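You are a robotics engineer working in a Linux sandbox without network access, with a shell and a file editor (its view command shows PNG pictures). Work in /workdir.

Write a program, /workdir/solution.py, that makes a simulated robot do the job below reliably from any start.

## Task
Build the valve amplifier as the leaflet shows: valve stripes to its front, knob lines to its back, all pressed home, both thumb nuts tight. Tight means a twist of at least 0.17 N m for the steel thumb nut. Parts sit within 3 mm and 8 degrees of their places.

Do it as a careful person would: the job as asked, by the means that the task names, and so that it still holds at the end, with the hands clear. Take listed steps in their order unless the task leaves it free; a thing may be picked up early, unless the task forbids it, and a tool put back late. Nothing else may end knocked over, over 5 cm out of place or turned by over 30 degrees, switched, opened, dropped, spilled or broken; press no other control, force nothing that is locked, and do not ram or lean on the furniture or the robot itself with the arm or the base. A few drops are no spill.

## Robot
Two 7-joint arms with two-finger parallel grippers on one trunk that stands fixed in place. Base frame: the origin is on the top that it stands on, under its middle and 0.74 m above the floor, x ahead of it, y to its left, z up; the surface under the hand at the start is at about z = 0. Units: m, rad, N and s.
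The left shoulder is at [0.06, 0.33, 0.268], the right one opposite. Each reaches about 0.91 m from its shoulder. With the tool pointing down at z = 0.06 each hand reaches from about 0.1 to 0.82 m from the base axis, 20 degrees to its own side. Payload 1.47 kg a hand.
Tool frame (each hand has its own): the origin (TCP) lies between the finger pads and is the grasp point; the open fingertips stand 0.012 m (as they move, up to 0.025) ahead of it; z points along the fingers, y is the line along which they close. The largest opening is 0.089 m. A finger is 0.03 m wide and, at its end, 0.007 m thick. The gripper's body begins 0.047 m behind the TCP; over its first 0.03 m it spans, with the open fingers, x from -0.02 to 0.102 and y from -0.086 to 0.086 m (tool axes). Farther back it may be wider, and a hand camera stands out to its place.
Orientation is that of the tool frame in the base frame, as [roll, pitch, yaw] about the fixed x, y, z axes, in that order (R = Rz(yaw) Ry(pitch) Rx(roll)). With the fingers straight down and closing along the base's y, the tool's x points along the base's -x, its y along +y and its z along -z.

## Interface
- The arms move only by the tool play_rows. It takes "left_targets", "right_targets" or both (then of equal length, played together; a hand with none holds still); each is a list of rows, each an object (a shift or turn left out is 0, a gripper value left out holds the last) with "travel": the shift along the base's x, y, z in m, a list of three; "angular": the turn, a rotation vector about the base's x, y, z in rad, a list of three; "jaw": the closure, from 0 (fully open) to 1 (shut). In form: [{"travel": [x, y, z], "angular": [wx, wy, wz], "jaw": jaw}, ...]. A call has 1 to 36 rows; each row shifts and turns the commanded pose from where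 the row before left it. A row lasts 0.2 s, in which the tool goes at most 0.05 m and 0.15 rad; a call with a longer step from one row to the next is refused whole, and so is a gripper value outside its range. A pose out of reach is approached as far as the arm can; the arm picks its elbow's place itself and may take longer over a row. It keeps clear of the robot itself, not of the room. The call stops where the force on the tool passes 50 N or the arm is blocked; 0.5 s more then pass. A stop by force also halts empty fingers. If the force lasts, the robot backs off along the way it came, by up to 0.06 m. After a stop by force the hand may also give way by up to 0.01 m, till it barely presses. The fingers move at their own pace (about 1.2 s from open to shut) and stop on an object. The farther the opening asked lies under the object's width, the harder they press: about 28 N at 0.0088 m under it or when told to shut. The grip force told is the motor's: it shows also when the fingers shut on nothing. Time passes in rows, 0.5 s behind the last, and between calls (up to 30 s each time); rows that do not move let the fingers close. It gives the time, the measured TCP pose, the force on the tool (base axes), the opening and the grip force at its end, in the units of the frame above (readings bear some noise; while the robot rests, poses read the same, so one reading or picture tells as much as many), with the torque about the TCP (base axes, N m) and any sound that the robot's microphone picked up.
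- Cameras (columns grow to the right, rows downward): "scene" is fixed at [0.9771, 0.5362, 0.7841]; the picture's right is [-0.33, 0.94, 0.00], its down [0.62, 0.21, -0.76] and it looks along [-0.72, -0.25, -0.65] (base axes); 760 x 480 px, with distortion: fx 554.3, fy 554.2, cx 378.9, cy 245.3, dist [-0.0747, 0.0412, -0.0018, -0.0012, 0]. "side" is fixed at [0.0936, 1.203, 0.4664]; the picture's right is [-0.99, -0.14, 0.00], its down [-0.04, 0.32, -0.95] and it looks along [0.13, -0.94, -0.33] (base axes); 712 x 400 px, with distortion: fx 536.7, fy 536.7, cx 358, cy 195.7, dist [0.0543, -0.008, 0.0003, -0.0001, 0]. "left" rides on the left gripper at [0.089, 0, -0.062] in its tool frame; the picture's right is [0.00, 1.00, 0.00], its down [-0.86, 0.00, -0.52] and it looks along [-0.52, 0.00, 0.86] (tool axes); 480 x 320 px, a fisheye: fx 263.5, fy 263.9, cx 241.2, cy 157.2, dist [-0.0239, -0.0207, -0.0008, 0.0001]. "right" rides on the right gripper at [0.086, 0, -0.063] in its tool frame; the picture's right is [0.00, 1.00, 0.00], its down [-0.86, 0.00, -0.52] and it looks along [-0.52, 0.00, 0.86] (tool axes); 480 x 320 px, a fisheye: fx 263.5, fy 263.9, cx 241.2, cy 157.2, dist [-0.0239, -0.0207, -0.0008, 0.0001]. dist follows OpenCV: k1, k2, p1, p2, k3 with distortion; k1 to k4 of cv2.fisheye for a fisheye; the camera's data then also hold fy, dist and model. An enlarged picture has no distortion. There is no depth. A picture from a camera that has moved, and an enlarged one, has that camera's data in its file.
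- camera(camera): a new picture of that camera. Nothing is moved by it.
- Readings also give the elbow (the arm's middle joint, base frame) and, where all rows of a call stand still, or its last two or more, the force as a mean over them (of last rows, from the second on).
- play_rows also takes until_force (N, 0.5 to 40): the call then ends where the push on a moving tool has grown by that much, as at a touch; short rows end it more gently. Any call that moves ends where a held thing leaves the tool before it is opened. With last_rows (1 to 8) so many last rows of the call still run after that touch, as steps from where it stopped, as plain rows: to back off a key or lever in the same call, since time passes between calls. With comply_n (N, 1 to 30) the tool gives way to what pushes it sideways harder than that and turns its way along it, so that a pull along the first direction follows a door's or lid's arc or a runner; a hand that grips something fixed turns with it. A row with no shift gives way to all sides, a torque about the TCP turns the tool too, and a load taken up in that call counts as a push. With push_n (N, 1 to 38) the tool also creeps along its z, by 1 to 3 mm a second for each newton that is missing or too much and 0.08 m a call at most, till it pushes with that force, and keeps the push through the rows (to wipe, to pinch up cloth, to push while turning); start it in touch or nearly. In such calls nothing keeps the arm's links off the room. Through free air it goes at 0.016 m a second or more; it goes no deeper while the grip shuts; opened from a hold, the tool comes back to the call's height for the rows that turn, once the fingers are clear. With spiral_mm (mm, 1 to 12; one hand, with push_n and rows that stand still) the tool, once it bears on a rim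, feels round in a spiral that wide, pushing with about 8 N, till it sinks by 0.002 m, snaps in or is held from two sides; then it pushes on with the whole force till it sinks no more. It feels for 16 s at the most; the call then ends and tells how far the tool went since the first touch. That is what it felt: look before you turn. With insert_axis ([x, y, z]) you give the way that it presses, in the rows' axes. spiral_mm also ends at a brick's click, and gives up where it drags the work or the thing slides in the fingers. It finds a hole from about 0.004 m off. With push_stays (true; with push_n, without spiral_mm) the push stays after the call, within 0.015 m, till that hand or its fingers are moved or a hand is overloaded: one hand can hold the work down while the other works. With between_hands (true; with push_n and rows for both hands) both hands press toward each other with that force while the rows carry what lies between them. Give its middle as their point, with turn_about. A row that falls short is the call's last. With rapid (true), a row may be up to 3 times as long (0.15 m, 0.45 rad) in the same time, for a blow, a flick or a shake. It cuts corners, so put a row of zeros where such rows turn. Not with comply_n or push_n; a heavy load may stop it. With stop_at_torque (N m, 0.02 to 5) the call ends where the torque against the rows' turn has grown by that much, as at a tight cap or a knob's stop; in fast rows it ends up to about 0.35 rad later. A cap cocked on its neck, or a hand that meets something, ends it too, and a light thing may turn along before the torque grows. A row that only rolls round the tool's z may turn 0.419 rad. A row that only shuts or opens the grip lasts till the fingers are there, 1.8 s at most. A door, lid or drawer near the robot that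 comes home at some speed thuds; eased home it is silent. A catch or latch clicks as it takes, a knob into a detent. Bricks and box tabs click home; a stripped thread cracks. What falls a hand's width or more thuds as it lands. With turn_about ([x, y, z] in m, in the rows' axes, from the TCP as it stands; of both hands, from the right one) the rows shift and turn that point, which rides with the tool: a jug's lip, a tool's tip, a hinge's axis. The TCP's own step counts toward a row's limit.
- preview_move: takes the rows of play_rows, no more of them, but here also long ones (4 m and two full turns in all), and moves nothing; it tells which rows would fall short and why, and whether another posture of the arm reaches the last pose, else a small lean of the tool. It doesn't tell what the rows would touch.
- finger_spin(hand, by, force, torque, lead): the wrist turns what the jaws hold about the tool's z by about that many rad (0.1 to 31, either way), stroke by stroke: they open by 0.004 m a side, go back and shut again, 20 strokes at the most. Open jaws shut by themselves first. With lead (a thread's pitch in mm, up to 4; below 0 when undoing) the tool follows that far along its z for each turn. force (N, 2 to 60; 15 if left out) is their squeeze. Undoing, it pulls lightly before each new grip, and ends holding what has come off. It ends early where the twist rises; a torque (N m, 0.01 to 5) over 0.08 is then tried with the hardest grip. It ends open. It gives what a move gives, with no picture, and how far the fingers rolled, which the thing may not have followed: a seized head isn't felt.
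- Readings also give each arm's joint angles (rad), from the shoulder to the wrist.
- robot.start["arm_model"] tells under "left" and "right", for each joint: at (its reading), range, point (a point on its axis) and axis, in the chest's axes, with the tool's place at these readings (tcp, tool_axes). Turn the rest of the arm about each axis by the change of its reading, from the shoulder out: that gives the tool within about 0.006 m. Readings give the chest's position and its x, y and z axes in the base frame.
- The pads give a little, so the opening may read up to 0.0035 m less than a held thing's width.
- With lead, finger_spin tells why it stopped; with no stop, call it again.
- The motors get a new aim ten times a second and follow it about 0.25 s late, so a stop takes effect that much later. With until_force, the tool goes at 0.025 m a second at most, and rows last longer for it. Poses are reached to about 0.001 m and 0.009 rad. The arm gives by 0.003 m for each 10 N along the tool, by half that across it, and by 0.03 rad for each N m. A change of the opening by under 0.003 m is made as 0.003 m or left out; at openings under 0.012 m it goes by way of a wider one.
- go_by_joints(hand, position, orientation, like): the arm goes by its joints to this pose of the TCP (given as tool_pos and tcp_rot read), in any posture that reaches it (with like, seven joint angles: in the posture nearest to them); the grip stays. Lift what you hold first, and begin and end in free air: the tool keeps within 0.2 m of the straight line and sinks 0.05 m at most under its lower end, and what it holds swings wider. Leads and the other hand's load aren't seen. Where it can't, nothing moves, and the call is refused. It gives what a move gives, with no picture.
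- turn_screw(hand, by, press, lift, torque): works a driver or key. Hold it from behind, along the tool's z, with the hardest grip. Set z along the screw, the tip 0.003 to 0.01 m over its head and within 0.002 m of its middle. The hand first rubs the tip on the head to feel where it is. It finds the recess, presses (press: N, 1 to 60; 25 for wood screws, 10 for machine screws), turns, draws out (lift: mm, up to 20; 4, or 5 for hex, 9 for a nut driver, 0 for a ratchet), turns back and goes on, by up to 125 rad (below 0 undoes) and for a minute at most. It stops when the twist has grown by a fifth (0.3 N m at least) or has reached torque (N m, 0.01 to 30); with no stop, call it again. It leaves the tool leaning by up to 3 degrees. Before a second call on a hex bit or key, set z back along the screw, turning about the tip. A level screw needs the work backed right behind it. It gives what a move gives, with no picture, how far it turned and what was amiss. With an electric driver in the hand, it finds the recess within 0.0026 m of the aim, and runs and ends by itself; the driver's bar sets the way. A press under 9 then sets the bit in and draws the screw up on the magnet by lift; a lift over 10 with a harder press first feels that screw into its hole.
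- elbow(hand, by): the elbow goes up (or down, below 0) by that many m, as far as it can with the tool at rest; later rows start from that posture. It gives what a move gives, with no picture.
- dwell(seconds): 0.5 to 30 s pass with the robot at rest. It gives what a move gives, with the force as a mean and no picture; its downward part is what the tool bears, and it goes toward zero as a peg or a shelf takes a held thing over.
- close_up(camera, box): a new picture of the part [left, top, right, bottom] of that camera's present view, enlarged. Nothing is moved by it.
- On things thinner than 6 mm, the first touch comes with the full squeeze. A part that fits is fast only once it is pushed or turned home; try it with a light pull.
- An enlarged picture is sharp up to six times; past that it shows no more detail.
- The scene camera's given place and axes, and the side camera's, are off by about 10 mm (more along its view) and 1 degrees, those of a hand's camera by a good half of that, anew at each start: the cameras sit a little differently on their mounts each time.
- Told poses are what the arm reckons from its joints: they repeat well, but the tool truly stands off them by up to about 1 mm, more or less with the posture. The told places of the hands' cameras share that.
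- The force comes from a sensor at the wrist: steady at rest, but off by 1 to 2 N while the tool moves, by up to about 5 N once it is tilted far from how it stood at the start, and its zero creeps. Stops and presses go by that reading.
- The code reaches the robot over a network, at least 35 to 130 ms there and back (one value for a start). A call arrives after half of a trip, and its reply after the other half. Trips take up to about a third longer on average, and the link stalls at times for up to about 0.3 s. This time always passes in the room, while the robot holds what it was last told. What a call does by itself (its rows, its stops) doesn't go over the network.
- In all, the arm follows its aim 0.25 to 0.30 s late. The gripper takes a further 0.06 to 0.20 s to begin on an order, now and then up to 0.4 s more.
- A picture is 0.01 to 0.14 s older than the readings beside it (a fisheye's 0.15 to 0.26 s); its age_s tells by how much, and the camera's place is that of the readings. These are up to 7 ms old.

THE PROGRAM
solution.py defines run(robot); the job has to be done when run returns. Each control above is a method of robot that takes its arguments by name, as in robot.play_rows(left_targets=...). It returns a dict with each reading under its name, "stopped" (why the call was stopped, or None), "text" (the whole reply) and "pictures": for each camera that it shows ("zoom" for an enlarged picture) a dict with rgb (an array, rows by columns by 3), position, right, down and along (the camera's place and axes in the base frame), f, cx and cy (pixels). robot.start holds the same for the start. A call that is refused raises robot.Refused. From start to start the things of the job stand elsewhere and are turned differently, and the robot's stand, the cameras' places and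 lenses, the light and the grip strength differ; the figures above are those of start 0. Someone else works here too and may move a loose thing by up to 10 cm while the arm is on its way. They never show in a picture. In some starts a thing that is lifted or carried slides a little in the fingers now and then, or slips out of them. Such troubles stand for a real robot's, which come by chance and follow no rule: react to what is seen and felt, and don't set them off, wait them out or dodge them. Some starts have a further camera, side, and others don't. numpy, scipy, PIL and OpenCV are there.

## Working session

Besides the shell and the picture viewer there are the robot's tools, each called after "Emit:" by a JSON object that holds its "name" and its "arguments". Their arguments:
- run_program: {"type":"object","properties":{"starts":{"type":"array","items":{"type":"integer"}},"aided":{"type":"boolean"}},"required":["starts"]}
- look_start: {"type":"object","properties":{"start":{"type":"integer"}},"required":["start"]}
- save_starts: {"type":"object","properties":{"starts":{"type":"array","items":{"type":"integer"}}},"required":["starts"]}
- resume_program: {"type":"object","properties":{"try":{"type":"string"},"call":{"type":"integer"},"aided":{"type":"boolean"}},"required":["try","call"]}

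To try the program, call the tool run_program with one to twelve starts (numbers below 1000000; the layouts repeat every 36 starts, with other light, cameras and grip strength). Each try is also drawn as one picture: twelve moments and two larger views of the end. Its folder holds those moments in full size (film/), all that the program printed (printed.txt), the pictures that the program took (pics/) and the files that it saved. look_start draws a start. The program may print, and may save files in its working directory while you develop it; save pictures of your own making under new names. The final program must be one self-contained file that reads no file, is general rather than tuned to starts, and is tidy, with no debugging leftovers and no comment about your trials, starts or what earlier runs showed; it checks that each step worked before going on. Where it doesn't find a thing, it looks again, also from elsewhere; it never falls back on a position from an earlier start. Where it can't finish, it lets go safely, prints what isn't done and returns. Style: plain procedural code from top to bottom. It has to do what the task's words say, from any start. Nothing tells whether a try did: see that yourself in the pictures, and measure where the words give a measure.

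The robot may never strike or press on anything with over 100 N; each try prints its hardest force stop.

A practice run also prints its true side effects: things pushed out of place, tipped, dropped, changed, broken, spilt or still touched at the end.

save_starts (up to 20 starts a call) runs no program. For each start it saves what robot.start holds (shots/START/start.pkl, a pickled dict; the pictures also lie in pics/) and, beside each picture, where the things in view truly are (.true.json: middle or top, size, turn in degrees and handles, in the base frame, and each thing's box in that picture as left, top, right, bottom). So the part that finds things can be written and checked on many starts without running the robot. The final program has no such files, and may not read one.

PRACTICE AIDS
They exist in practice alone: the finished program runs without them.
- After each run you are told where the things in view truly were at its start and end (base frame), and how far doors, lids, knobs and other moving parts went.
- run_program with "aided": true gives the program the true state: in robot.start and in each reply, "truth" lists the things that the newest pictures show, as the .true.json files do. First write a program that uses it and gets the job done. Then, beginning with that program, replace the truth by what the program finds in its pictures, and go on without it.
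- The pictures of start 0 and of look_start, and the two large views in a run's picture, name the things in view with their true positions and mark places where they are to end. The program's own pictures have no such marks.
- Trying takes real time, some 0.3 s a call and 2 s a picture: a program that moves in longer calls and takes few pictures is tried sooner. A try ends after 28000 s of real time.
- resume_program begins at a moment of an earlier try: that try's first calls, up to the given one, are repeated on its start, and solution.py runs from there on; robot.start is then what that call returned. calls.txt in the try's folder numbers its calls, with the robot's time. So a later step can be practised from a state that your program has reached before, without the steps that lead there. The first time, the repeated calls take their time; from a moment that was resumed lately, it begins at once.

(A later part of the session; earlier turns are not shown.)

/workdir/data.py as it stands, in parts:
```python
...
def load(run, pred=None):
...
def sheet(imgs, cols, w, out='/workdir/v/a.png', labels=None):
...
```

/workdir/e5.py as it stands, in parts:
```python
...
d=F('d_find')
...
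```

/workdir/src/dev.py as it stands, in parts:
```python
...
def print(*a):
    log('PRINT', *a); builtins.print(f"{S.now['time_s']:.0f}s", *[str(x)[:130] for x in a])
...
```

```bash
cd /workdir && cat src/b_vision.py src/c_shapes.py
```

```text
# ---------------------------------------------------------------- outlines
# An outline is an array of short strokes, each a point on an edge and a second one just along it.

def strokes(points, directions):
    return np.stack([points, points + 1e-4 * unit(directions)], -2)


def ring(x, y, z, radius, step=0.0008):
    angles = np.linspace(0, 2 * np.pi, max(10, int(2 * np.pi * radius / step)), endpoint=False)
    out = np.c_[np.cos(angles), np.sin(angles), 0 * angles]
    return strokes(np.array([x, y, z]) + radius * out, np.cross(UP, out))


def line(a, b, step=0.0015):
    a, b = np.array(a), np.array(b)
    count = int(np.linalg.norm(b - a) / step) + 1
    return strokes(a + np.outer((np.arange(count) + 0.5) / count, b - a), b - a)


def frame_lines(x0, x1, y0, y1, z, step=0.0015):
    corners = [(x0, y0, z), (x1, y0, z), (x1, y1, z), (x0, y1, z)]
    return np.vstack([line(corners[k - 1], corners[k], step) for k in range(4)])


def lathe(profile):
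    """Points and normals on a grid over a turned surface, given as (z, r) from the foot up."""
    corners = np.array(profile)
    rows = []
    for a, b in zip(corners[:-1], corners[1:]):
        normal = unit(np.array([a[1] - b[1], b[0] - a[0]]))
        rows += [np.r_[point, normal] for point in np.linspace(a, b, int(np.linalg.norm(b - a) / 0.001) + 2)]
    z, r, up, out = np.array(rows).T[..., None, None]
    angles = np.linspace(0, 2 * np.pi, 72, endpoint=False)
    radial = np.c_[np.cos(angles), np.sin(angles), 0 * angles]
    return r * radial + z * UP, out * radial + up * UP


def silhouette(surface, eye):
    points, normals = surface
    facing = ((eye - points) * normals).sum(-1)
    found = []
    for axis in (0, 1):
        beyond = np.roll(facing, -1, axis)
        crossing = facing * beyond < 0
        crossing[-1] &= axis == 1
        share = (facing[crossing] / (facing - beyond)[crossing])[:, None]
        p, n = (v[crossing] + share * (np.roll(v, -1, axis)[crossing] - v[crossing]) for v in surface)
        found.append(strokes(p, np.cross(n, eye - p)))
    return np.vstack(found)


def outline(kind, eye):
    """The edges of a thing that show from a point, in the thing's own frame."""
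    edges = EDGES[kind]
    if kind not in PROFILES:
        return edges
    edges = np.vstack([edges] + [silhouette(surface, eye) for surface in SURFACES[kind]])
    edges = edges[np.hypot(edges[:, 0, 0], edges[:, 0, 1]) > 0.002]
    ray = edges[:, :1] + unit(eye - edges[:, :1]) * np.array([1, 2, 4, 7, 11, 16, 22, 29, 36, 43, 50])[:, None] * 1e-3
    z, r = np.array(PROFILES[kind]).T
    inside = np.hypot(ray[..., 0], ray[..., 1]) < np.interp(ray[..., 2], z, r, 0, 0) - 0.0003
    return edges[~inside.any(1)]


def in_frame(view, points, border=3):
    uv = project(view, points)
    return ((uv > border) & (uv < np.array(view["rgb"].shape[1::-1]) - 1 - border)).all(-1)


def hidden(view, points):
    """Which points lie behind the view's screens, each a frame with boxes in it."""
    mask = np.zeros(len(points), bool)
    for frame, boxes in view["screens"]:
        start = local(frame, points)
        ray = local(frame, view["at"]) - start + 1e-9
        for low, high in boxes:
            a, b = (low - start) / ray, (high - start) / ray
            mask |= np.maximum(np.minimum(a, b).max(1), 0) < np.minimum(np.maximum(a, b).min(1), 1)
    return mask


def screened(view, but=None):
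    """The view with the known things as screens that hide what lies behind them."""
    near = [t for t in known_things() if t is not but
            and (t["kind"] not in TURNED or in_frame(view, middle(t), -0.06 / pixel_size(view, t["p"])))]
    return dict(view, screens=view["screens"] + [(t, BOXES[t["kind"]]) for t in near])


def thinned(view, part, spacing):
    """The part's outline with a stroke every few pixels, in no order."""
    edges = outline(part["kind"], local(part, view["at"]))
    edges = edges[np.random.default_rng(0).permutation(len(edges))]
    cells = (project(view, place_of(part, edges[:, 0])) // spacing) @ [1, 10000]
    return edges[np.sort(np.unique(cells, return_index=True)[1])]


def visible_edges(view, part):
    edges = thinned(view, part, 4.0)
    edges = edges[in_frame(view, place_of(part, edges[:, 0]))]
    return edges[~hidden(view, place_of(part, edges[:, 0]))]


# ---------------------------------------------------------------- fitting outlines to pictures

UNSEEN = dict(score=0.0, proof=0.0, evidence=0.0)


def edge_field(view):
    """For each pixel the doubled direction across its edge, as long as the edge is clear (0 to 1)."""
    cache = view["cache"]
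    if "field" not in cache:
        image = cv2.GaussianBlur(view["rgb"].astype(np.float32), (0, 0), 1.0)
        gx, gy = cv2.Sobel(image, -1, 1, 0) / 8, cv2.Sobel(image, -1, 0, 1) / 8
        doubled = np.dstack([(gx * gx - gy * gy).sum(2), (2 * gx * gy).sum(2)])
        doubled = cv2.GaussianBlur(doubled, (0, 0), 0.6)
        energy = np.linalg.norm(doubled, axis=2)
        slope = np.sqrt(energy)
        ridge = np.maximum(slope - 0.8 * cv2.GaussianBlur(slope, (0, 0), 3), 0)
        floor = 1.2 * np.quantile(slope, 0.3) + 0.004 * image.mean(2)
        clarity = ridge / (cv2.dilate(ridge, np.ones((3, 3))) + floor)
        cache["field"] = doubled * (clarity / (energy + 1e-9))[..., None]
    return cache["field"]


def pixels_at(image, uv):
    uv = uv.astype(np.float32)
    return cv2.remap(image, uv[..., 0], uv[..., 1], cv2.INTER_LINEAR, borderMode=cv2.BORDER_REPLICATE)


def in_picture(view, part, edges):
    """Where strokes fall in a picture, and the directions across them."""
    uv = project(view, place_of(part, edges))
    along = unit(uv[:, 1] - uv[:, 0])
    return uv[:, 0], np.c_[-along[:, 1], along[:, 0]]


def responses(view, uv, across, offsets):
    """How clearly an edge runs the way of each stroke, at offsets across it."""
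    field = pixels_at(edge_field(view), uv[:, None] + offsets[:, None] * across[:, None])
    doubled = np.c_[across[:, 0] ** 2 - across[:, 1] ** 2, 2 * across[:, 0] * across[:, 1]]
    return np.maximum(3 * (field * doubled[:, None]).sum(2) - 2 * np.linalg.norm(field, axis=2), 0)


def pixel_size(view, p):
    return np.linalg.norm(p - view["at"]) / view["f"]


def refine(scene, spread, reach):
    """Finds the parameters that draw outlines onto edges; scene(x) lists the (view, thing) pairs."""
    spread = np.array(spread, float)
    x = np.zeros(len(spread))
    for round_ in range(12):
        pairs = scene(x * spread)
        nudged = [scene((x + 1e-3 * e) * spread) for e in np.eye(len(x))]
        if round_ % 4 == 0:
            outlines = [visible_edges(view, part) for view, part in pairs]
        normal, pull = np.eye(len(x)), -x
        for k, ((view, part), edges) in enumerate(zip(pairs, outlines)):
            if len(edges) < 8:
                continue
            uv, across = in_picture(view, part, edges)
            width = np.clip(reach * 0.75 ** round_ / pixel_size(view, part["p"]), 1.3, 20)
            offsets = np.arange(-int(2.5 * width), int(2.5 * width) + 1.0)
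            votes = responses(view, uv, across, offsets) ** 2 * np.exp(-0.5 * (offsets / width) ** 2)
            total = votes.sum(1) + 1e-6
            weight = total / (total + 0.4) / (1.5 * width) ** 2
            slopes = np.array([((project(n[k][0], place_of(n[k][1], edges[:, 0])) - uv) * across).sum(1)
                               for n in nudged]) / 1e-3
            normal += (slopes * weight) @ slopes.T
            pull += (slopes * weight) @ (votes @ offsets / total) * 1.3
        x = x + np.linalg.solve(normal, pull)
    return x * spread


def agreement(view, part):
    """How the picture bears the outline out: on average (score), in its weakest direction (proof) and in sum."""
    edges = visible_edges(view, part)
    if len(edges) < 20:
        return UNSEEN
    uv, across = in_picture(view, part, edges)
    slack = max(1.0, 0.0003 / pixel_size(view, part["p"]))
    borne = responses(view, uv, across, np.linspace(-slack, slack, 5)).max(1)
    weights = np.array([(across @ compass(a)[:2]) ** 6 for a in np.arange(6) * np.pi / 6])
    in_view = min(1.0, len(edges) / len(thinned(view, part, 4.0)) / 0.7)
    proof = in_view * (weights @ borne / (weights.sum(1) + 1)).min()
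    return dict(score=borne.mean(), proof=proof, evidence=(borne - 0.2).sum())


def shifted(part, shift, rotation=(0, 0, 0)):
    """The part moved, and turned about its middle."""
    R = turn(rotation)
    pivot = middle(part)
    return dict(part, p=pivot + R @ (part["p"] - pivot) + shift, R=R @ part["R"])


def likeness_maps(view, slack):
    """For eight directions: how much more than others it has an edge within slack pixels."""
    cache = view["cache"]
    if slack not in cache:
        field = cv2.GaussianBlur(edge_field(view), (0, 0), 0.8)
        length = np.linalg.norm(field, axis=2)
        disc = cv2.getStructuringElement(cv2.MORPH_ELLIPSE, (2 * slack + 1, 2 * slack + 1))
        maps = np.array([cv2.dilate(np.maximum(2 * field @ compass(a)[:2].astype(np.float32) - length, 0), disc)
                         for a in np.arange(8) * np.pi / 4])
        maps = np.array([cv2.GaussianBlur(m, (0, 0), 0.6 * slack) for m in maps - maps.mean(0)])
        maps[:, [0, -1]] = maps[:, :, [0, -1]] = 0
        cache[slack] = maps
    return cache[slack]


def sheen_maps(view):
    """For eight directions: where something grey shades across it, as a metal tube does."""
    cache = view["cache"]
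    if "sheen" not in cache:
        image = cv2.GaussianBlur(view["rgb"].astype(np.float32), (0, 0), 1.5) + 4
        grey = np.log(image.mean(2))
        gx, gy = cv2.Sobel(grey, -1, 1, 0) / 8, cv2.Sobel(grey, -1, 0, 1) / 8
        neutral = image.min(2) > 0.58 * image.max(2)
        field = np.dstack([gx * gx - gy * gy, 2 * gx * gy]) / (gx * gx + gy * gy + 0.015 ** 2)[..., None]
        maps = np.array([np.where(neutral, field @ compass(a)[:2].astype(np.float32), -0.5)
                         for a in np.arange(8) * np.pi / 4], np.float32)
        maps[:, [0, -1]] = maps[:, :, [0, -1]] = 0
        cache["sheen"] = maps
    return cache["sheen"]


def standout_maps(view):
    """Where the colour differs from that of the wider surroundings; the same for all directions."""
    cache = view["cache"]
    if "standout" not in cache:
        small = cv2.medianBlur(cv2.resize(view["rgb"], None, fx=0.25, fy=0.25, interpolation=cv2.INTER_AREA), 31)
        ground = cv2.resize(small, view["rgb"].shape[1::-1]).astype(np.float32)
        ratio = np.log((cv2.GaussianBlur(view["rgb"].astype(np.float32), (0, 0), 1.5) + 10) / (ground + 10))
        cache["standout"] = np.tile(np.tanh(3 * np.ptp(ratio, axis=2) + 1.5 * abs(ratio.mean(2))) ** 2, (8, 1, 1))
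    return cache["standout"]


def lightness_maps(view):
    """Where the picture is lighter (up to 1) or darker (down to -1) than close by; the same for all directions."""
    cache = view["cache"]
    if "lightness" not in cache:
        grey = np.log(view["rgb"].mean(2, np.float32) + 8)
        contrast = np.tanh(3 * (cv2.GaussianBlur(grey, (0, 0), 3) - cv2.GaussianBlur(grey, (0, 0), 14)))
        cache["lightness"] = np.tile(np.pad(contrast[1:-1, 1:-1], 1), (8, 1, 1))
    return cache["lightness"]


def novelty_maps(view):
    """Where the table looks different from an earlier picture taken from the same place."""
    cache = view["cache"]
    if "novelty" not in cache:
        earlier = retrimmed(view["earlier"], S.trim[view["hand"]])
        corners = grid(0.1, 0.2) + np.r_[view["at"][:2], 0.005]
        warp = cv2.getPerspectiveTransform(*(project(v, corners).astype(np.float32) for v in (earlier, view)))
        before = cv2.warpPerspective(earlier["rgb"], warp, view["rgb"].shape[1::-1], borderMode=cv2.BORDER_REPLICATE)
        now, then = (cv2.GaussianBlur(image.astype(np.float32), (0, 0), 2.0) + 10 for image in (view["rgb"], before))
        change = np.log(now / then)
        change -= np.median(change, (0, 1))
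        cache["novelty"] = np.tile(np.tanh(4 * abs(change).max(2)) ** 2, (8, 1, 1))
    return cache["novelty"]


def likeness(view, part, edges, shifts, maps):
    """How well the part's strokes lie on what the maps show, after each of the shifts."""
    if len(edges) < 12:
        return np.zeros(len(shifts))
    across = in_picture(view, part, edges)[1]
    height, width = maps.shape[1:]
    direction = np.round(heading(across.T) * 8 / np.pi).astype(int) % 8
    uv = project(view, place_of(part, edges[:, 0]).astype(np.float32) + shifts[:, None].astype(np.float32)) + 0.5
    u, v = np.clip(uv[..., 0], 0, width - 1).astype(int), np.clip(uv[..., 1], 0, height - 1).astype(int)
    return maps.take((direction * height + v) * width + u).mean(1)


def grid(reach, step, axes=np.eye(3)[:2]):
    ticks = np.arange(-reach, reach + step / 2, step)
    return np.stack(np.meshgrid(ticks, ticks), -1).reshape(-1, 2) @ axes


def peaks(scores, places, count, gap):
    """The indices of the best scores whose places lie apart."""
    scores, found = np.array(scores), []
    while len(found) < count and scores.max(initial=0) > 0:
        found.append(scores.argmax())
        scores[np.linalg.norm(places - places[found[-1]], axis=1) < gap] = 0
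    return found


def fit(view, part, spread, reach, axes=np.eye(3)):
    """Refines a pose; spread tells how far it may be off along and round the three axes."""
    def moved(x):
        return shifted(part, x[:3] @ axes, x[3:] @ axes)
    best = moved(refine(lambda x: [(view, moved(x))], np.maximum(spread, 1e-6), reach))
    return dict(best, **agreement(view, best))


def locate(view, guesses, reach, spread, tries=3, axes=np.eye(3)):
    """The best fit within reach, along the first two axes, of any of the guessed poses."""
    step = max(reach / 12, 0.0006)
    shifts = grid(reach, step, axes[:2])
    maps = likeness_maps(view, int(np.clip(round(step / pixel_size(view, guesses[0]["p"])), 2, 8)))
    scores = np.concatenate([likeness(view, guess, visible_edges(view, guess)[:120], shifts, maps) for guess in guesses])
    poses = [(guess, shift) for guess in guesses for shift in shifts]
    places = np.vstack([np.c_[shifts + guess["p"], np.tile(0.02 * guess["R"].ravel(), (len(shifts), 1))]
                        for guess in guesses])
    fits = [fit(view, shifted(*poses[k]), spread, 1.5 * step, axes) for k in peaks(scores, places, tries, 3 * step)]
    return max(fits, key=lambda part: part["score"], default=dict(guesses[0], **UNSEEN))


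def track(view, part, spread, reach, others=(), axes=np.eye(3)):
    """The part near where it is expected, unless it shows clearly better farther off."""
    near = fit(view, part, spread, 0.0015, axes)
    far = locate(view, [part, *others], reach, np.r_[np.maximum(spread[:2], 0.002), spread[2:]], 3, axes)
    return far if far["score"] > near["score"] + 0.06 else near


def retrimmed(view, trim):
    at, axes = trimmed(*view["told"], trim)
    return dict(view, at=at, axes=axes)


def solve_trim(sightings, centre):
    """How the camera truly sits on the hand, and where the chassis stands, from its fits in several views."""
    anchors = np.array([[centre + x, y, z] for x in (-0.05, 0.05) for y, z in ((0.01, SOCKET_TOP), (FRONT_ROW, DECK))])
    spread = np.r_[[0.006] * 3, [0.01] * 3, 0.05, 0.05, 0.0005, 0.1, ([0.0004] * 3 + [0.0015] * 3) * len(sightings)]

    def misfit(scaled):
        x = scaled * spread
        points = place_of(shifted(S.chassis, x[6:9], UP * x[9]), anchors)
        gaps = [project(retrimmed(view, x[:6] + wobble), points) - project(view, place_of(seen, anchors))
                for (view, seen), wobble in zip(sightings, x[10:].reshape(-1, 6))]
        return np.r_[np.ravel(gaps) / 0.4, scaled]

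    x = least_squares(misfit, np.zeros(len(spread))).x * spread
    return x[:6], shifted(S.chassis, x[6:9] * [1, 1, 0], UP * x[9])


# ---------------------------------------------------------------- what the things look like

def millimetres(values):
    return np.array(values, float) / 1000


def dome(z, radius, height):
    return [(z + height * np.sin(a), radius * np.cos(a)) for a in np.linspace(0, np.pi / 2, 7)]


def valve_shape(glass, height, getter_radius):
    """A valve's solid profile, rings and glass."""
    getter = height - 8.2
    solid = [(12, 0), (12, 15.9), (31, 15.9), (31, 0), (getter, 0)] + dome(getter, getter_radius, 7.4)
    rings = [(12, 15.9), (31, 15.9), (39.5, 11.3), (height - 17.4, 11.3), (getter, getter_radius)]
    return solid, rings, glass


# Profiles and rings as (z, r) in mm.
TURNED = {
    "knob": ([(0, 0), (0, 13.4), (3, 13.4), (3.3, 11.4), (17.8, 10.8), (17.8, 0)], [(0, 13.4), (3, 13.4), (17.8, 10.8)]),
    "cap": ([(0, 0), (0, 10.5), (8.8, 10.5), (8.9, 9.4), (12.3, 8.8), (17.6, 4.9), (17.6, 0)],
            [(0, 10.5), (8.8, 10.5), (8.8, 9.4), (17.6, 4.9)]),
    "nut": ([(0, 0), (0, 7), (4.6, 7), (4.7, 12.2), (16.5, 12.2), (17, 11.9), (17, 0)],
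            [(0, 3.9), (0, 7), (4.7, 12.2), (17, 11.9), (17, 3.9)]),
    "shield": ([(0, 0), (0, 19.3), (65.8, 19.3), (65.8, 0)],
               [(0, 17.9), (0, 19.3), (8.7, 19.3), (57.3, 19.3), (65.8, 19.3), (65.8, 17.9)]),
    "stud": ([(0, 0), (0, 2.5), (11.5, 2.5), (11.5, 0)], [(11.5, 2.5)]),
    "short": valve_shape([(31, 14.1)] + dome(61, 14.1, 12.7), 74, 12.5),
    "tall": valve_shape([(31, 14.7)] + dome(77.2, 14.7, 12.5), 90, 12.7),
    "fat": valve_shape([(31, 13.4), (64.5, 19), (79.3, 14)] + dome(85.5, 14, 10.5), 96, 12.1),
}


def chassis_edges():
    edges = [frame_lines(-0.1596, 0.1596, -0.0945, 0.0945, 0.0498, 0.004), ring(PILOT, FRONT_ROW, 0.0547, 0.0113)]
    for x in SOCKETS:
        edges += [ring(x, 0, SOCKET_TOP, 0.00444), ring(x, 0, SOCKET_TOP - 0.0004, 0.01642, 0.0015),
                  frame_lines(x - 0.002, x + 0.002, -0.016, -0.011, SOCKET_TOP, 0.001)]
        edges += [ring(x + 0.00872 * np.cos(a), 0.00872 * np.sin(a), SOCKET_TOP, 0.00163)
                  for a in np.radians(np.arange(22.5, 360, 45))]
    for x in DIALS:
        for a in np.radians(np.arange(-45, 226, 27)):
            for flank in (-0.0005, 0.0005):
                centre = [x, FRONT_ROW, DECK + 0.0002] + flank * compass(a + np.pi / 2)
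                edges.append(line(centre + 0.015 * compass(a), centre + 0.0172 * compass(a), 0.001))
    for x in POSTS:
        edges += [ring(x, 0, 0.155, 0.0055), ring(x, 0, POST_TOP, 0.0025)]
    return np.vstack(edges)


def guard_edges():
    face = 0.0024
    edges = [ring(x, 0, face, 0.0109) for x in SOCKETS] + [ring(x, 0, face, 0.004) for x in POSTS]
    for s in (-1, 1):
        edges += [line([s * 0.16, -0.022, face], [s * 0.16, 0.022, face]),
                  line([-0.13, s * 0.022, 0.0115], [0.13, s * 0.022, 0.0115], 0.003)]
        edges += [line([end * 0.13, s * 0.022, face], [end * 0.16, s * 0.022, face]) for end in (-1, 1)]
    return np.vstack(edges)


def leaflet_edges():
    """Its border and the dark plan in its corner."""
    return np.vstack([frame_lines(-0.21, 0.21, 0, 0.297, 0, 0.006), frame_lines(0.044, 0.158, 0.011, 0.075, 0, 0.004)])


PROFILES = {kind: millimetres(shape[0]) for kind, shape in TURNED.items()}
SURFACES = {kind: [lathe(millimetres(profile)) for profile in shape[::2]] for kind, shape in TURNED.items()}
EDGES = {kind: np.vstack([ring(0, 0, z, r) for z, r in millimetres(shape[1])]) for kind, shape in TURNED.items()}
EDGES.update(chassis=chassis_edges(), guard=guard_edges(), leaflet=leaflet_edges(),
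             cup=np.vstack([ring(0, 0, 0.012, 0.011), ring(0, 0, 0.012, 0.0145)]))


def polar(angles, radius, z):
    return np.stack(np.broadcast_arrays(radius * np.cos(angles), radius * np.sin(angles), z), -1)


def colours_at(view, part, points):
    """The colours at points given in the part's frame."""
    uv = project(view, place_of(part, points.reshape(-1, 1, 3)))
    return pixels_at(view["rgb"].astype(np.float32), uv).reshape(points.shape)


def read_mark(view, part, within=np.pi):
    """The part turned on its axis to where its line or stripe shows, and how clearly that shows."""
    turns = np.radians(np.arange(-180.0, 180))
    if part["kind"] == "knob":
        along, across = np.meshgrid(np.linspace(3, 8.4, 8), [-2.3, -1.8, -0.8, 0.8, 1.8, 2.3], indexing="ij")
        points = polar(turns[:, None, None] + np.arctan2(along, across), np.hypot(along, across), 18.2)
        values = -np.log(colours_at(view, part, points / 1000).mean(-1) + 8)
        shows = abs(turns) <= within
    else:
        radius, offset = np.meshgrid([14.7, 15.1, 15.5], np.radians([-18, -12, -6, 6, 12, 18]), indexing="ij")
        points = polar(turns[:, None, None] + offset - np.pi / 2, radius, 31.45)
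        values = np.log(colours_at(view, part, points / 1000).min(-1) + 15)
        shows = (abs(turns) <= within) & (abs(wrap(turns - np.pi / 2 - heading(local(part, view["at"])))) < 1.6)
    before, inside, after = np.moveaxis(values.reshape(360, -1, 3, 2).mean(-1), -1, 0)
    contrast = (inside - np.maximum(before, after)).mean(1) * shows
    best = contrast.argmax()
    near = np.arange(-12, 13)
    weight = np.maximum(contrast[(best + near) % 360] - contrast[best] / 2, 1e-9)
    angle = turns[best] + np.radians(weight @ near / weight.sum())
    return dict(part, R=part["R"] @ turn(UP * angle)), contrast[best]


def tint(view, part, low, high, inner=0.0):
    """The usual colour of the part's surface between two heights and outside a radius."""
    points, normals = (v.reshape(-1, 3) for v in SURFACES[part["kind"]][0])
    facing = (unit(local(part, view["at"]) - points) * normals).sum(1) > 0.3
    points = points[facing & (points[:, 2] >= low) & (points[:, 2] <= high) & (apart(points, 0) >= inner)]
    return np.median(colours_at(view, part, points[::3]), 0) + 2 if len(points) else np.full(3, np.nan)
```

```bash
cd /workdir && cat p.sh off.py data.py ed.py; ls runs | tail -15; grep -n "PRINT\|DONE\|HOLD\|STOCK" runs/021_start124/log.txt | head -50
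```

```text
p () 
{ 
    awk -v a=$2 -v b=$3 '{match($2,/c[0-9]+/); n=substr($2,RSTART+1,RLENGTH-1)+0; if(n>=a&&n<=b) print}' runs/$1/log.txt | sed 's/the commanded pose.*//; s/stopped in row [0-9]* (left hand)://' | cut -c1-${4:-230};
    echo
}
"""offline harness: exec the sources, give helpers"""
import sys, time
from data import *
def boot(*files):
    G = sys.modules['__main__'].__dict__
    for f in ('a_core', 'b_vision') + files: exec(compile(open(f'/workdir/src/{f}.py').read(), f, 'exec'), G)
    src = open('/workdir/src/aided.py').read(); exec(src[:src.index('def absorb')], G)
    G['log'] = print
    return G
class Fake:
    class Refused(Exception): pass
    def __init__(s, run): s.start = start(run)
def draw(view, parts, G=None, col=(0, 255, 0), img=None):
    G = sys.modules['__main__'].__dict__
    img = view['rgb'].copy() if img is None else img
    for p in parts:
        e = G['visible_edges'](view, p)
        if len(e):
            for u, v in G['project'](view, G['place_of'](p, e[:, 0])): img[int(round(v)), int(round(u))] = col
    return img
def prep(v, T=None):
    G = sys.modules['__main__'].__dict__
    v['cache'] = {}
    if 'opening' in v: v['screens'] = [(v['tool'], G['finger_boxes'](v['opening']))]
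    return G['retrimmed'](v, T[v['run'], v['hand']]) if T else v
RUNS = [f'015_start{s}' for s in (36, 38, 39, 42, 43, 51, 52, 55, 57, 60, 62, 70)]

RUNS2 = [f'017_start{s}' for s in (72, 74, 75, 77, 78, 88)]
def restore(v):
    S = sys.modules['__main__'].S
    st = v['state']; S.trim = dict(st['trim'])
    for k in ('chassis', 'leaflet', 'loose', 'fitted', 'held', 'vacated', 'calibrated'): setattr(S, k, st.get(k, []))
    return prep(v)
import pickle, glob, cv2, numpy as np
def load(run, pred=None):
    out = []
    with open(f'/workdir/runs/{run}/pics.pkl', 'rb') as f:
        while True:
            try: d = pickle.load(f)
            except Exception: break
            if pred is None or pred(d):
                d['rgb'] = cv2.imdecode(d['rgb'], 1); d['run'] = run; out.append(d)
    return out
def start(run): return pickle.load(open(f'/workdir/runs/{run}/start.pkl', 'rb'))
def sheet(imgs, cols, w, out='/workdir/v/a.png', labels=None):
    T = []
    for i, im in enumerate(imgs):
        im = cv2.resize(im, (w, int(round(w * im.shape[0] / im.shape[1]))), interpolation=cv2.INTER_AREA if im.shape[1] > w else cv2.INTER_CUBIC)
        if labels is not None:
            im = im.copy()
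            for j, l in enumerate(str(labels[i]).split('\n')):
                cv2.putText(im, l, (2, 11 + 12 * j), 0, .38, (0, 0, 0), 3); cv2.putText(im, l, (2, 11 + 12 * j), 0, .38, (255, 255, 0), 1)
        T.append(im)
    h = max(t.shape[0] for t in T); rows = (len(T) + cols - 1) // cols
    M = np.zeros((rows * h, cols * w, 3), np.uint8)
    for i, t in enumerate(T): M[i // cols * h:i // cols * h + t.shape[0], i % cols * w:i % cols * w + w] = t
    cv2.imwrite(out, M[..., ::-1])
class F:
    def __init__(s,name): s.path='/workdir/src/'+name+'.py'; s.t=open(s.path).read()
    def rep(s,a,b):
        assert s.t.count(a)==1,(a,s.t.count(a)); s.t=s.t.replace(a,b); open(s.path,'w').write(s.t); return s
    def fn(s,name,new):
        import re
        m=re.search(r'^def '+name+r'\(.*?(?=^\S(?<!\))|\Z)',s.t,re.S|re.M); a=m.start()
        m2=re.compile(r'\n\n\n(?=\S)|\Z').search(s.t,a); tail=s.t[m2.start():]
        s.t=s.t[:a]+new.strip('\n')+(tail if tail else '\n') if new else s.t[:a]+tail[3:]
        open(s.path,'w').write(s.t); return s
018_start55
019_start55
020_start55
021_start106
021_start111
021_start113
021_start114
021_start124
021_start82
021_start85
021_start87
021_start91
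021_start93
021_start96
021_start98
57:[165s c74] STOCK ['cap', 'fat', 'guard', 'knob', 'knob', 'knob', 'nut', 'nut', 'shield', 'shield', 'short', 'short', 'tall', 'tall(T)'] leaflet [0.5133, 0.2242, 0.0097] cpu 74.5678
90:[201s c98] DONE GAIN knob snap
119:[236s c119] DONE TONE knob snap
150:[276s c141] DONE VOLUME knob snap
174:[306s c161] DONE lamp cap snap
221:[361s c194] DONE first short valve snap
248:[390s c213] DONE second short valve snap
268:[425s c229] DONE first shield 
291:[460s c249] DONE second shield 
319:[495s c269] DONE first tall valve snap
320:[495s c269]   HOLD left [0.247, 0.5242, 0.0368] psi 69 lean -0.60 w 0.029 mid [0.012, 0.0, 0.009] stand 0.0
326:[502s c273]   HOLD left [0.248, 0.5236, 0.0378] psi 70 lean -0.60 w 0.029 mid [0.013, -0.0, 0.009] stand 0.0
329:[510s c275] PRINT second tall valve: something is in the way of the fingers at the tall
332:[513s c277] PRINT second tall valve: the hand cannot get round the tall as it lies
334:[515s c278] PRINT second tall valve: the hand cannot get round the tall as it lies
336:[517s c279] PRINT second tall valve: the hand cannot get round the tall as it lies
338:[518s c280] PRINT second tall valve: the hand cannot get round the tall as it lies
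340:[520s c281] PRINT second tall valve: the hand cannot get round the tall as it lies
342:[522s c282] PRINT second tall valve: the hand cannot get round the tall as it lies
344:[524s c283] PRINT second tall valve: the hand cannot get round the tall as it lies
346:[526s c284] PRINT second tall valve: the hand cannot get round the tall as it lies
348:[527s c285] PRINT second tall valve: the hand cannot get round the tall as it lies
350:[529s c286] PRINT second tall valve: the hand cannot get round the tall as it lies
352:[531s c287] PRINT second tall valve: the hand cannot get round the tall as it lies
354:[532s c288] PRINT second tall valve: the hand cannot get round the tall as it lies
356:[534s c289] PRINT second tall valve: the hand cannot get round the tall as it lies
358:[536s c290] PRINT second tall valve: the hand cannot get round the tall as it lies
360:[538s c291] PRINT second tall valve: the hand cannot get round the tall as it lies
362:[540s c292] PRINT Stopped: the second tall valve would not go on
364:[542s c293] PRINT Not done: second tall valve, fat valve, valve guard, left thumb nut, right thumb nut
```

```bash
cd /workdir && grep -n "PRINT\|DONE\|HOLD\|STOCK" runs/021_start85/log.txt | cut -c1-220 | head -70
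```

```text
46:[113s c63] STOCK ['cap', 'fat', 'guard', 'knob', 'knob', 'knob', 'nut', 'nut', 'shield', 'shield', 'short', 'short', 'tall', 'tall'] leaflet [0.4946, 0.215, 0.0084] cpu 45.2128
78:[149s c86] DONE GAIN knob snap
108:[180s c107] DONE TONE knob snap
140:[216s c130] DONE VOLUME knob snap
162:[243s c148] DONE lamp cap snap
191:[277s c169] DONE first short valve snap
218:[308s c188] DONE second short valve snap
228:[322s c194] PRINT first shield: something is in the way of the fingers at the shield
233:[328s c198] PRINT first shield: the shield is not where it was
263:[380s c227] DONE first shield 
283:[416s c243] DONE second shield 
313:[449s c264] DONE first tall valve snap
340:[484s c283] DONE second tall valve snap
375:[527s c308] DONE fat valve snap
397:[559s c327] DONE valve guard 
425:[739s c352] DONE left thumb nut 
437:[758s c360] PRINT right thumb nut: the left hand could not go on: stopped in row 6 (left hand): the held thing left the tool; the commanded pose is now the measured one
453:[790s c381] PRINT Setback: the left hand could not go on: out of reach
455:[791s c382] PRINT Setback: the left hand could not go on: out of reach
528:[933s c469]   HOLD left [0.5145, -0.2576, 0.0313] psi 19 lean 1.10 w 0.025 mid [-0.007, -0.0, 0.017] stand 6.0
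534:[958s c473]   HOLD left [0.5162, -0.2581, 0.0223] psi 19 lean 1.10 w 0.025 mid [-0.007, 0.0, 0.017] stand 5.6
549:[1005s c487] PRINT right thumb nut: the nut does not come loose
552:[1008s c489]   HOLD left [0.5182, -0.2507, 0.0264] psi 17 lean 1.00 w 0.025 mid [-0.008, -0.0, 0.015] stand 4.9
556:[1015s c491] PRINT right thumb nut: the hand cannot get round the nut as it lies
559:[1020s c493] PRINT right thumb nut: the hand cannot get round the nut as it lies
561:[1022s c494] PRINT right thumb nut: the hand cannot get round the nut as it lies
563:[1024s c495] PRINT right thumb nut: the hand cannot get round the nut as it lies
565:[1026s c496] PRINT right thumb nut: the hand cannot get round the nut as it lies
567:[1028s c497] PRINT right thumb nut: the hand cannot get round the nut as it lies
569:[1030s c498] PRINT right thumb nut: the hand cannot get round the nut as it lies
571:[1031s c499] PRINT right thumb nut: the hand cannot get round the nut as it lies
573:[1033s c500] PRINT right thumb nut: the hand cannot get round the nut as it lies
575:[1035s c501] PRINT right thumb nut: the hand cannot get round the nut as it lies
577:[1036s c502] PRINT right thumb nut: the hand cannot get round the nut as it lies
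579:[1038s c503] PRINT right thumb nut: the hand cannot get round the nut as it lies
581:[1039s c504] PRINT right thumb nut: the hand cannot get round the nut as it lies
583:[1041s c505] PRINT Stopped: the right thumb nut would not go on
585:[1045s c506] PRINT Not done: right thumb nut
```

```bash
cd /workdir && . ./p.sh; p 021_start124 268 277 260; p 021_start85 188 205 240;  p 021_start85 352 362 240; p 021_start85 465 492 240
```

```text
[495s c268] CHASSIS nothing
[495s c269]   mark 0.85 yaw -106.3
[495s c269] SEAT tall sc 0.48/0.44 at [0.2614, 0.1993, 0.0978] yaw -106 tilt 0 ERR [-0.6, -0.7, -0.2] yaw 0.7 truetilt 0 MISS [0.2, -0.2, -0.2] skew -0.4
[495s c269] DONE first tall valve snap
[495s c269]   HOLD left [0.247, 0.5242, 0.0368] psi 69 lean -0.60 w 0.029 mid [0.012, 0.0, 0.009] stand 0.0
[498s c270]  . swing/rise l [0.2625, 0.1997, 0.2997] F [0.1, -0.4, -0.6] w 0.0381 q3,7 0.602 1.473 
[500s c271]  . travel/swing l [0.2472, 0.525, 0.32] F [0.5, 0.8, -0.5] w 0.0381 q3,7 -0.037 0.276 
[502s c272]  . pick_toppled/travel l [0.2466, 0.5231, 0.0988] F [0.3, 0.8, -0.5] w 0.0491 q3,7 -0.059 0.175 
[502s c273] RECOGNISE tall T 0.46 [0.249, 0.529, 0.023] -> tall sc 0.41/0.32 at [0.25, 0.529, 0.0236] yaw -169 tilt 91 ERR [-1.0, -0.0, -0.4] yaw -149.8 truetilt 91
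[502s c273] EXAMINE tall sc 0.41/0.33 at [0.2498, 0.5286, 0.0233] yaw -160 tilt 91 ERR [-1.2, -0.4, -0.7] yaw -141.0 truetilt 91
[502s c273]   HOLD left [0.248, 0.5236, 0.0378] psi 70 lean -0.60 w 0.029 mid [0.013, -0.0, 0.009] stand 0.0
[506s c274]  . take/travel l [0.2478, 0.5228, 0.1002] F [0.3, 0.7, -0.7] w 0.0432 q3,7 -0.059 0.182 
[510s c275]  . take/feel_along l [0.2478, 0.5226, 0.0494] F [0.8, -0.1, 1.1] w 0.0432 q3,7 -0.063 0.15  TOUCH; 
[510s c275] PRINT second tall valve: something is in the way of the fingers at the tall
[512s c276]  . recover/rise l [0.2479, 0.5226, 0.0687] F [0.3, 0.7, -0.6] w 0.0432 q3,7 -0.066 0.162 
[513s c277]  . recover/rise l [0.2475, 0.5225, 0.2494] F [0.3, 0.7, -0.6] w 0.0432 q3,7 -0.093 0.26 
[513s c277] PRINT second tall valve: the hand cannot get round the tall as it lies

[308s c188]   mark 1.12 yaw -86.0
[308s c188] SEAT short sc 0.54/0.47 at [0.2741, 0.2592, 0.0892] yaw -86 tilt 0 ERR [0.1, 0.2, -0.8] yaw 1.0 truetilt 0 MISS [0.7, 0.5, -0.8] skew 1.6
[308s c188] DONE second short valve snap
[308s c188]   grasp 1.9388 left [-18.0, -68.0] 0.0
[310s c189]  . swing/rise l [0.274, 0.2587, 0.2999] F [0.2, 0.0, -0.2] w 0.0367 q3,7 0.496 1.873 
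[313s c190]  . travel/swing l [0.4272, 0.2739, 0.3195] F [0.1, 0.2, 0.1] w 0.0367 q3,7 0.009 -0.164 
[316s c191]  . pick_upright/travel l [0.4265, 0.2739, 0.1168] F [0.0, 0.1, 0.3] w 0.058 q3,7 0.017 -0.148 
[316s c192] RECOGNISE shield  0.66 [0.427, 0.274, 0.033] -> shield sc 0.68/0.63 at [0.4264, 0.2737, 0.0325] yaw -88 tilt 0 ERR [-0.6, 0.7, -0.5] yaw 146.4 truetilt 0
[316s c192] EXAMINE shield sc 0.68/0.63 at [0.4267, 0.2737, 0.033] yaw -88 tilt 0 ERR [-0.3, 0.7, -0.0] yaw 146.4 truetilt 0
[316s c192]   grasp 1.9392 left [-18.0, -68.0] 0.0
[319s c193]  . take/travel l [0.4266, 0.2739, 0.117] F [0.0, 0.1, 0.3] w 0.058 q3,7 0.017 -0.148 
[322s c194]  . take/feel_along l [0.4267, 0.2739, 0.0792] F [0.2, 0.6, 1.3] w 0.058 q3,7 0.019 -0.148  TOUCH; 
[322s c194] PRINT first shield: something is in the way of the fingers at the shield
[323s c195]  . recover/rise l [0.4262, 0.2735, 0.0994] F [0.0, 0.2, 0.0] w 0.058 q3,7 0.021 -0.147 
[324s c196]  . recover/rise l [0.4264, 0.2739, 0.2495] F [0.0, 0.1, -0.4] w 0.058 q3,7 0.017 -0.154 
[324s c196]   grasp 2.7286 left [32.0, 82.0] 0.0
[328s c197]  . pick_upright/travel l [0.4259, 0.2739, 0.1158] F [0.0, -0.1, 0.2] w 0.058 q3,7 0.145 0.693 
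[328s c198] PRINT first shield: the shield is not where it was
[330s c199]  . recover/rise l [0.4258, 0.2738, 0.1355] F [0.0, 0.0, -0.2] w 0.058 q3,7 0.143 0.688 
[331s c200]  . recover/rise l [0.4267, 0.2734, 0.2499] F [0.0, -0.1, -0.2] w 0.058 q3,7 0.127 0.675 
[332s c201]  . swing/rise l [0.4262, 0.2739, 0.2998] F [0.3, 0.1, -0.1] w 0.058 q3,7 0.122 0.674 
[334s c202]  . overview/swing l [0.3795, 0.2382, 0.3635] F [0.2, 0.1, 0.1] w 0.058 q3,7 0.007 2.059 
[335s c203]  . search_for/overview l [0.3795, 0.2377, 0.3631] F [0.1, 0.0, 0.1] w 0.0 q3,7 0.009 2.065 

[739s c352] SEAT nut sc 0.60/0.48 at [0.2695, 0.3521, 0.1657] yaw -88 tilt 0 ERR [-0.5, 0.1, -0.3] yaw 8.4 truetilt 0 MISS [0.6, -1.7, -0.8] skew 0.0
[739s c352] DONE left thumb nut 
[739s c352]   grasp 2.2901 left [182.0, 182.0] 0.0
[747s c353]  . pick_upright/travel l [0.4093, -0.0969, 0.0803] F [0.1, -0.1, 0.1] w 0.0445 q3,7 0.309 -2.094 
[747s c354] RECOGNISE nut  0.69 [0.411, -0.096, 0.015] -> nut sc 0.48/0.27 at [0.4128, -0.0951, 0.0175] yaw -88 tilt 0 ERR [-0.2, 0.9, -0.5] yaw 4.4 truetilt 0
[747s c354] EXAMINE nut sc 0.48/0.28 at [0.4128, -0.0952, 0.0175] yaw -88 tilt 0 ERR [-0.2, 0.8, -0.5] yaw 4.4 truetilt 0
[747s c354]   grasp 2.29 left [182.0, 182.0] 0.0
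[750s c355]  . take/travel l [0.4117, -0.0956, 0.0835] F [0.2, -0.2, -0.2] w 0.0445 q3,7 0.311 -2.1 
[752s c356]  . take/feel_along l [0.4116, -0.0957, 0.0389] F [0.2, -0.2, -0.2] w 0.0445 q3,7 0.291 -2.073 
[754s c357]  . take/set_fingers l [0.4116, -0.0956, 0.0388] F [0.2, -0.2, -0.2] w 0.0248 q3,7 0.291 -2.073 
[755s c358]  . take/rise l [0.4123, -0.0954, 0.0489] F [0.1, -0.1, -0.6] w 0.0248 q3,7 0.298 -2.079 
[756s c359]  . take/rise l [0.4122, -0.0954, 0.0577] F [0.5, -0.3, -0.7] w 0.0248 q3,7 0.305 -2.084 
[758s c360]  . lower_onto/travel l [0.4054, -0.0877, 0.2201] F [0.4, -0.1, -0.3] w 0.0 q3,7 0.38 -2.154  the held thing left the tool; 
[758s c360] PRINT right thumb nut: the left hand could not go on:  the held thing left the tool; 
[759s c361]  . let_go/set_fingers l [0.4056, -0.0877, 0.2204] F [0.4, -0.2, -0.1] w 0.034 q3,7 0.38 -2.154 
[760s c362]  . recover/rise l [0.4055, -0.0876, 0.2402] F [0.4, -0.3, -0.2] w 0.034 q3,7 0.384 -2.159 

[926s c465] RECOGNISE nut  0.59 [0.446, 0.758, 0.014] -> knob sc 0.39/0.23 at [0.4556, 0.7514, 0.0138] yaw -180 tilt 170 ERR [246.6, 441.4, -50.2] yaw -92.0 truetilt 0
[927s c466]  . swing/rise l [0.5013, 0.663, 0.2997] F [0.1, -0.2, -0.4] w 0.0 q3,7 -0.857 -1.88 
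[931s c467]  . travel/swing l [0.5141, -0.2363, 0.3204] F [-0.1, -0.2, -0.2] w 0.0 q3,7 0.017 -0.204 
[933s c468]  . look_at/travel l [0.5118, -0.2378, 0.2987] F [-0.1, -0.3, -0.4] w 0.0 q3,7 0.021 -0.204 
[933s c469] RECOGNISE nut  0.59 [0.52, -0.25, 0.014] -> nut sc 0.32/0.25 at [0.5259, -0.2536, 0.0168] yaw 3 tilt 87 ERR [-0.1, -0.6, 3.8] yaw -106.3 truetilt 90
[933s c469]   HOLD left [0.5145, -0.2576, 0.0313] psi 19 lean 1.10 w 0.025 mid [-0.007, -0.0, 0.017] stand 6.0
[953s c470]  . swing/rise l [0.5121, -0.2378, 0.2997] F [0.0, -0.2, -0.5] w 0.0 q3,7 0.021 -0.204 
[955s c471]  . travel/swing l [0.5144, -0.2579, 0.3202] F [0.0, -0.2, -0.5] w 0.0 q3,7 -0.368 1.475 
[958s c472]  . pick_toppled/travel l [0.514, -0.2572, 0.0758] F [0.0, -0.3, -0.4] w 0.0439 q3,7 -0.367 1.925 
[958s c473] RECOGNISE nut T 0.32 [0.526, -0.254, 0.017] -> knob sc 0.29/0.05 at [0.5067, -0.2353, 0.0185] yaw 120 tilt 103 ERR [292.7, -439.3, -45.5] yaw -155.2 truetilt 0
[958s c473] EXAMINE nut sc 0.41/0.33 at [0.5276, -0.2542, 0.0088] yaw 13 tilt 80 ERR [1.6, -1.2, -4.2] yaw -95.9 truetilt 90
[958s c473]   HOLD left [0.5162, -0.2581, 0.0223] psi 19 lean 1.10 w 0.025 mid [-0.007, 0.0, 0.017] stand 5.6
[963s c474]  . take/travel l [0.5162, -0.2574, 0.0675] F [0.1, -0.2, -0.6] w 0.0392 q3,7 -0.367 1.927 
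[966s c475]  . take/feel_along l [0.5152, -0.2584, 0.0233] F [-0.9, 0.0, 2.4] w 0.0392 q3,7 -0.368 1.939 
[967s c476]  . take/set_fingers l [0.5156, -0.2576, 0.0236] F [-1.2, 1.2, 3.7] w 0.0245 q3,7 -0.37 1.943 
[968s c477]  . take/rise l [0.5161, -0.2577, 0.0313] F [0.2, 0.1, -1.0] w 0.0245 q3,7 -0.368 1.941 
[976s c478]  . take/work_loose l [0.516, -0.258, 0.0313] F [-0.2, 0.0, -0.8] w 0.0245 q3,7 -0.396 1.941 
[984s c479]  . take/work_loose l [0.5151, -0.2578, 0.0316] F [-0.1, -0.2, -1.0] w 0.0245 q3,7 -0.421 1.939 
[984s c480]  . take/work_loose l [0.5153, -0.2576, 0.0312] F [0.1, -0.3, -0.9] w 0.0245 q3,7 -0.387 1.784 left hand out of reach, approached as far as the arm can: row 2 (row 2: the arm is stretched; short by 0.001 m and 0.087 rad)
[985s c481]  . take/work_loose l [0.5151, -0.2576, 0.0312] F [0.1, -0.2, -0.9] w 0.0245 q3,7 -0.393 1.784 left hand out of reach, approached as far as the arm can: row 1 (row 1: the arm is stretched; short by 0.001 m and 0.087 rad)
[993s c482]  . take/work_loose l [0.5142, -0.2565, 0.032] F [-0.1, 0.0, -0.9] w 0.0245 q3,7 -1.157 1.66 
[1000s c483]  . take/work_loose l [0.5147, -0.2566, 0.0319] F [0.1, -0.1, -0.6] w 0.0245 q3,7 -1.175 1.658 
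[1001s c484]  . take/work_loose l [0.5137, -0.2557, 0.0316] F [-0.2, -0.1, -0.7] w 0.0245 q3,7 -1.185 1.639 left hand out of reach, approached as far as the arm can: row 1 (row 1: the arm is stretched; short by 0.001 m and 0.07 rad)
[1002s c485]  . take/work_loose l [0.5139, -0.2545, 0.0315] F [-0.1, -0.2, -0.8] w 0.0245 q3,7 -1.183 1.632 left hand out of reach, approached as far as the arm can: row 1 (row 1: the arm is stretched; short by 0.002 m and 0.087 rad)
[1004s c486]  . take/feel_along l [0.5142, -0.254, 0.0258] F [0.0, 0.0, -0.8] w 0.0245 q3,7 -1.176 1.639 
[1005s c487]  . let_go/set_fingers l [0.5141, -0.2542, 0.026] F [0.0, -0.1, -0.2] w 0.0337 q3,7 -1.176 1.639 
[1005s c487] PRINT right thumb nut: the nut does not come loose
[1006s c488]  . recover/rise l [0.5148, -0.2544, 0.0459] F [-0.1, 0.0, -0.1] w 0.0337 q3,7 -1.141 1.621 
[1008s c489]  . recover/rise l [0.515, -0.2541, 0.2496] F [0.0, -0.3, -0.6] w 0.0337 q3,7 -1.173 1.381 
[1008s c489]   HOLD left [0.5182, -0.2507, 0.0264] psi 17 lean 1.00 w 0.025 mid [-0.008, -0.0, 0.015] stand 4.9
[1015s c490]  . pick_toppled/travel l [0.5187, -0.251, 0.0711] F [0.0, -0.1, -0.4] w 0.0445 q3,7 -1.072 1.569 
[1015s c491] RECOGNISE nut T 0.00 [0.526, -0.248, 0.012] -> knob sc 0.36/0.06 at [0.5083, -0.2314, 0.0125] yaw 87 tilt 97 ERR [294.3, -435.4, -51.5] yaw 172.2 truetilt 0
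[1015s c491] EXAMINE nut sc 0.42/0.35 at [0.5276, -0.2468, 0.0085] yaw 39 tilt 81 ERR [1.6, -0.8, -4.5] yaw -69.7 truetilt 90
[1015s c491] PRINT right thumb nut: the hand cannot get round the nut as it lies
[1018s c492]  . recover/rise l [0.5188, -0.2513, 0.0911] F [0.0, -0.3, -0.4] w 0.0445 q3,7 -1.079 1.548 
```

```bash
cd /workdir && cat > s1.py <<'E'
from data import *
a=load('021_start124',lambda d:d['call']>=268)
b=load('021_start85',lambda d:d['call']>=462)
c=load('021_start85',lambda d:188<=d['call']<=200)
V=a+b+c
sheet([v['rgb'] for v in V],4,380,labels=[f"{v['run'][4:]} c{v['call']} {'/'.join(v['stack'][-2:])}" for v in V])
print(len(a),len(b),len(c))
E
python s1.py
```

```text
3 5 3
```

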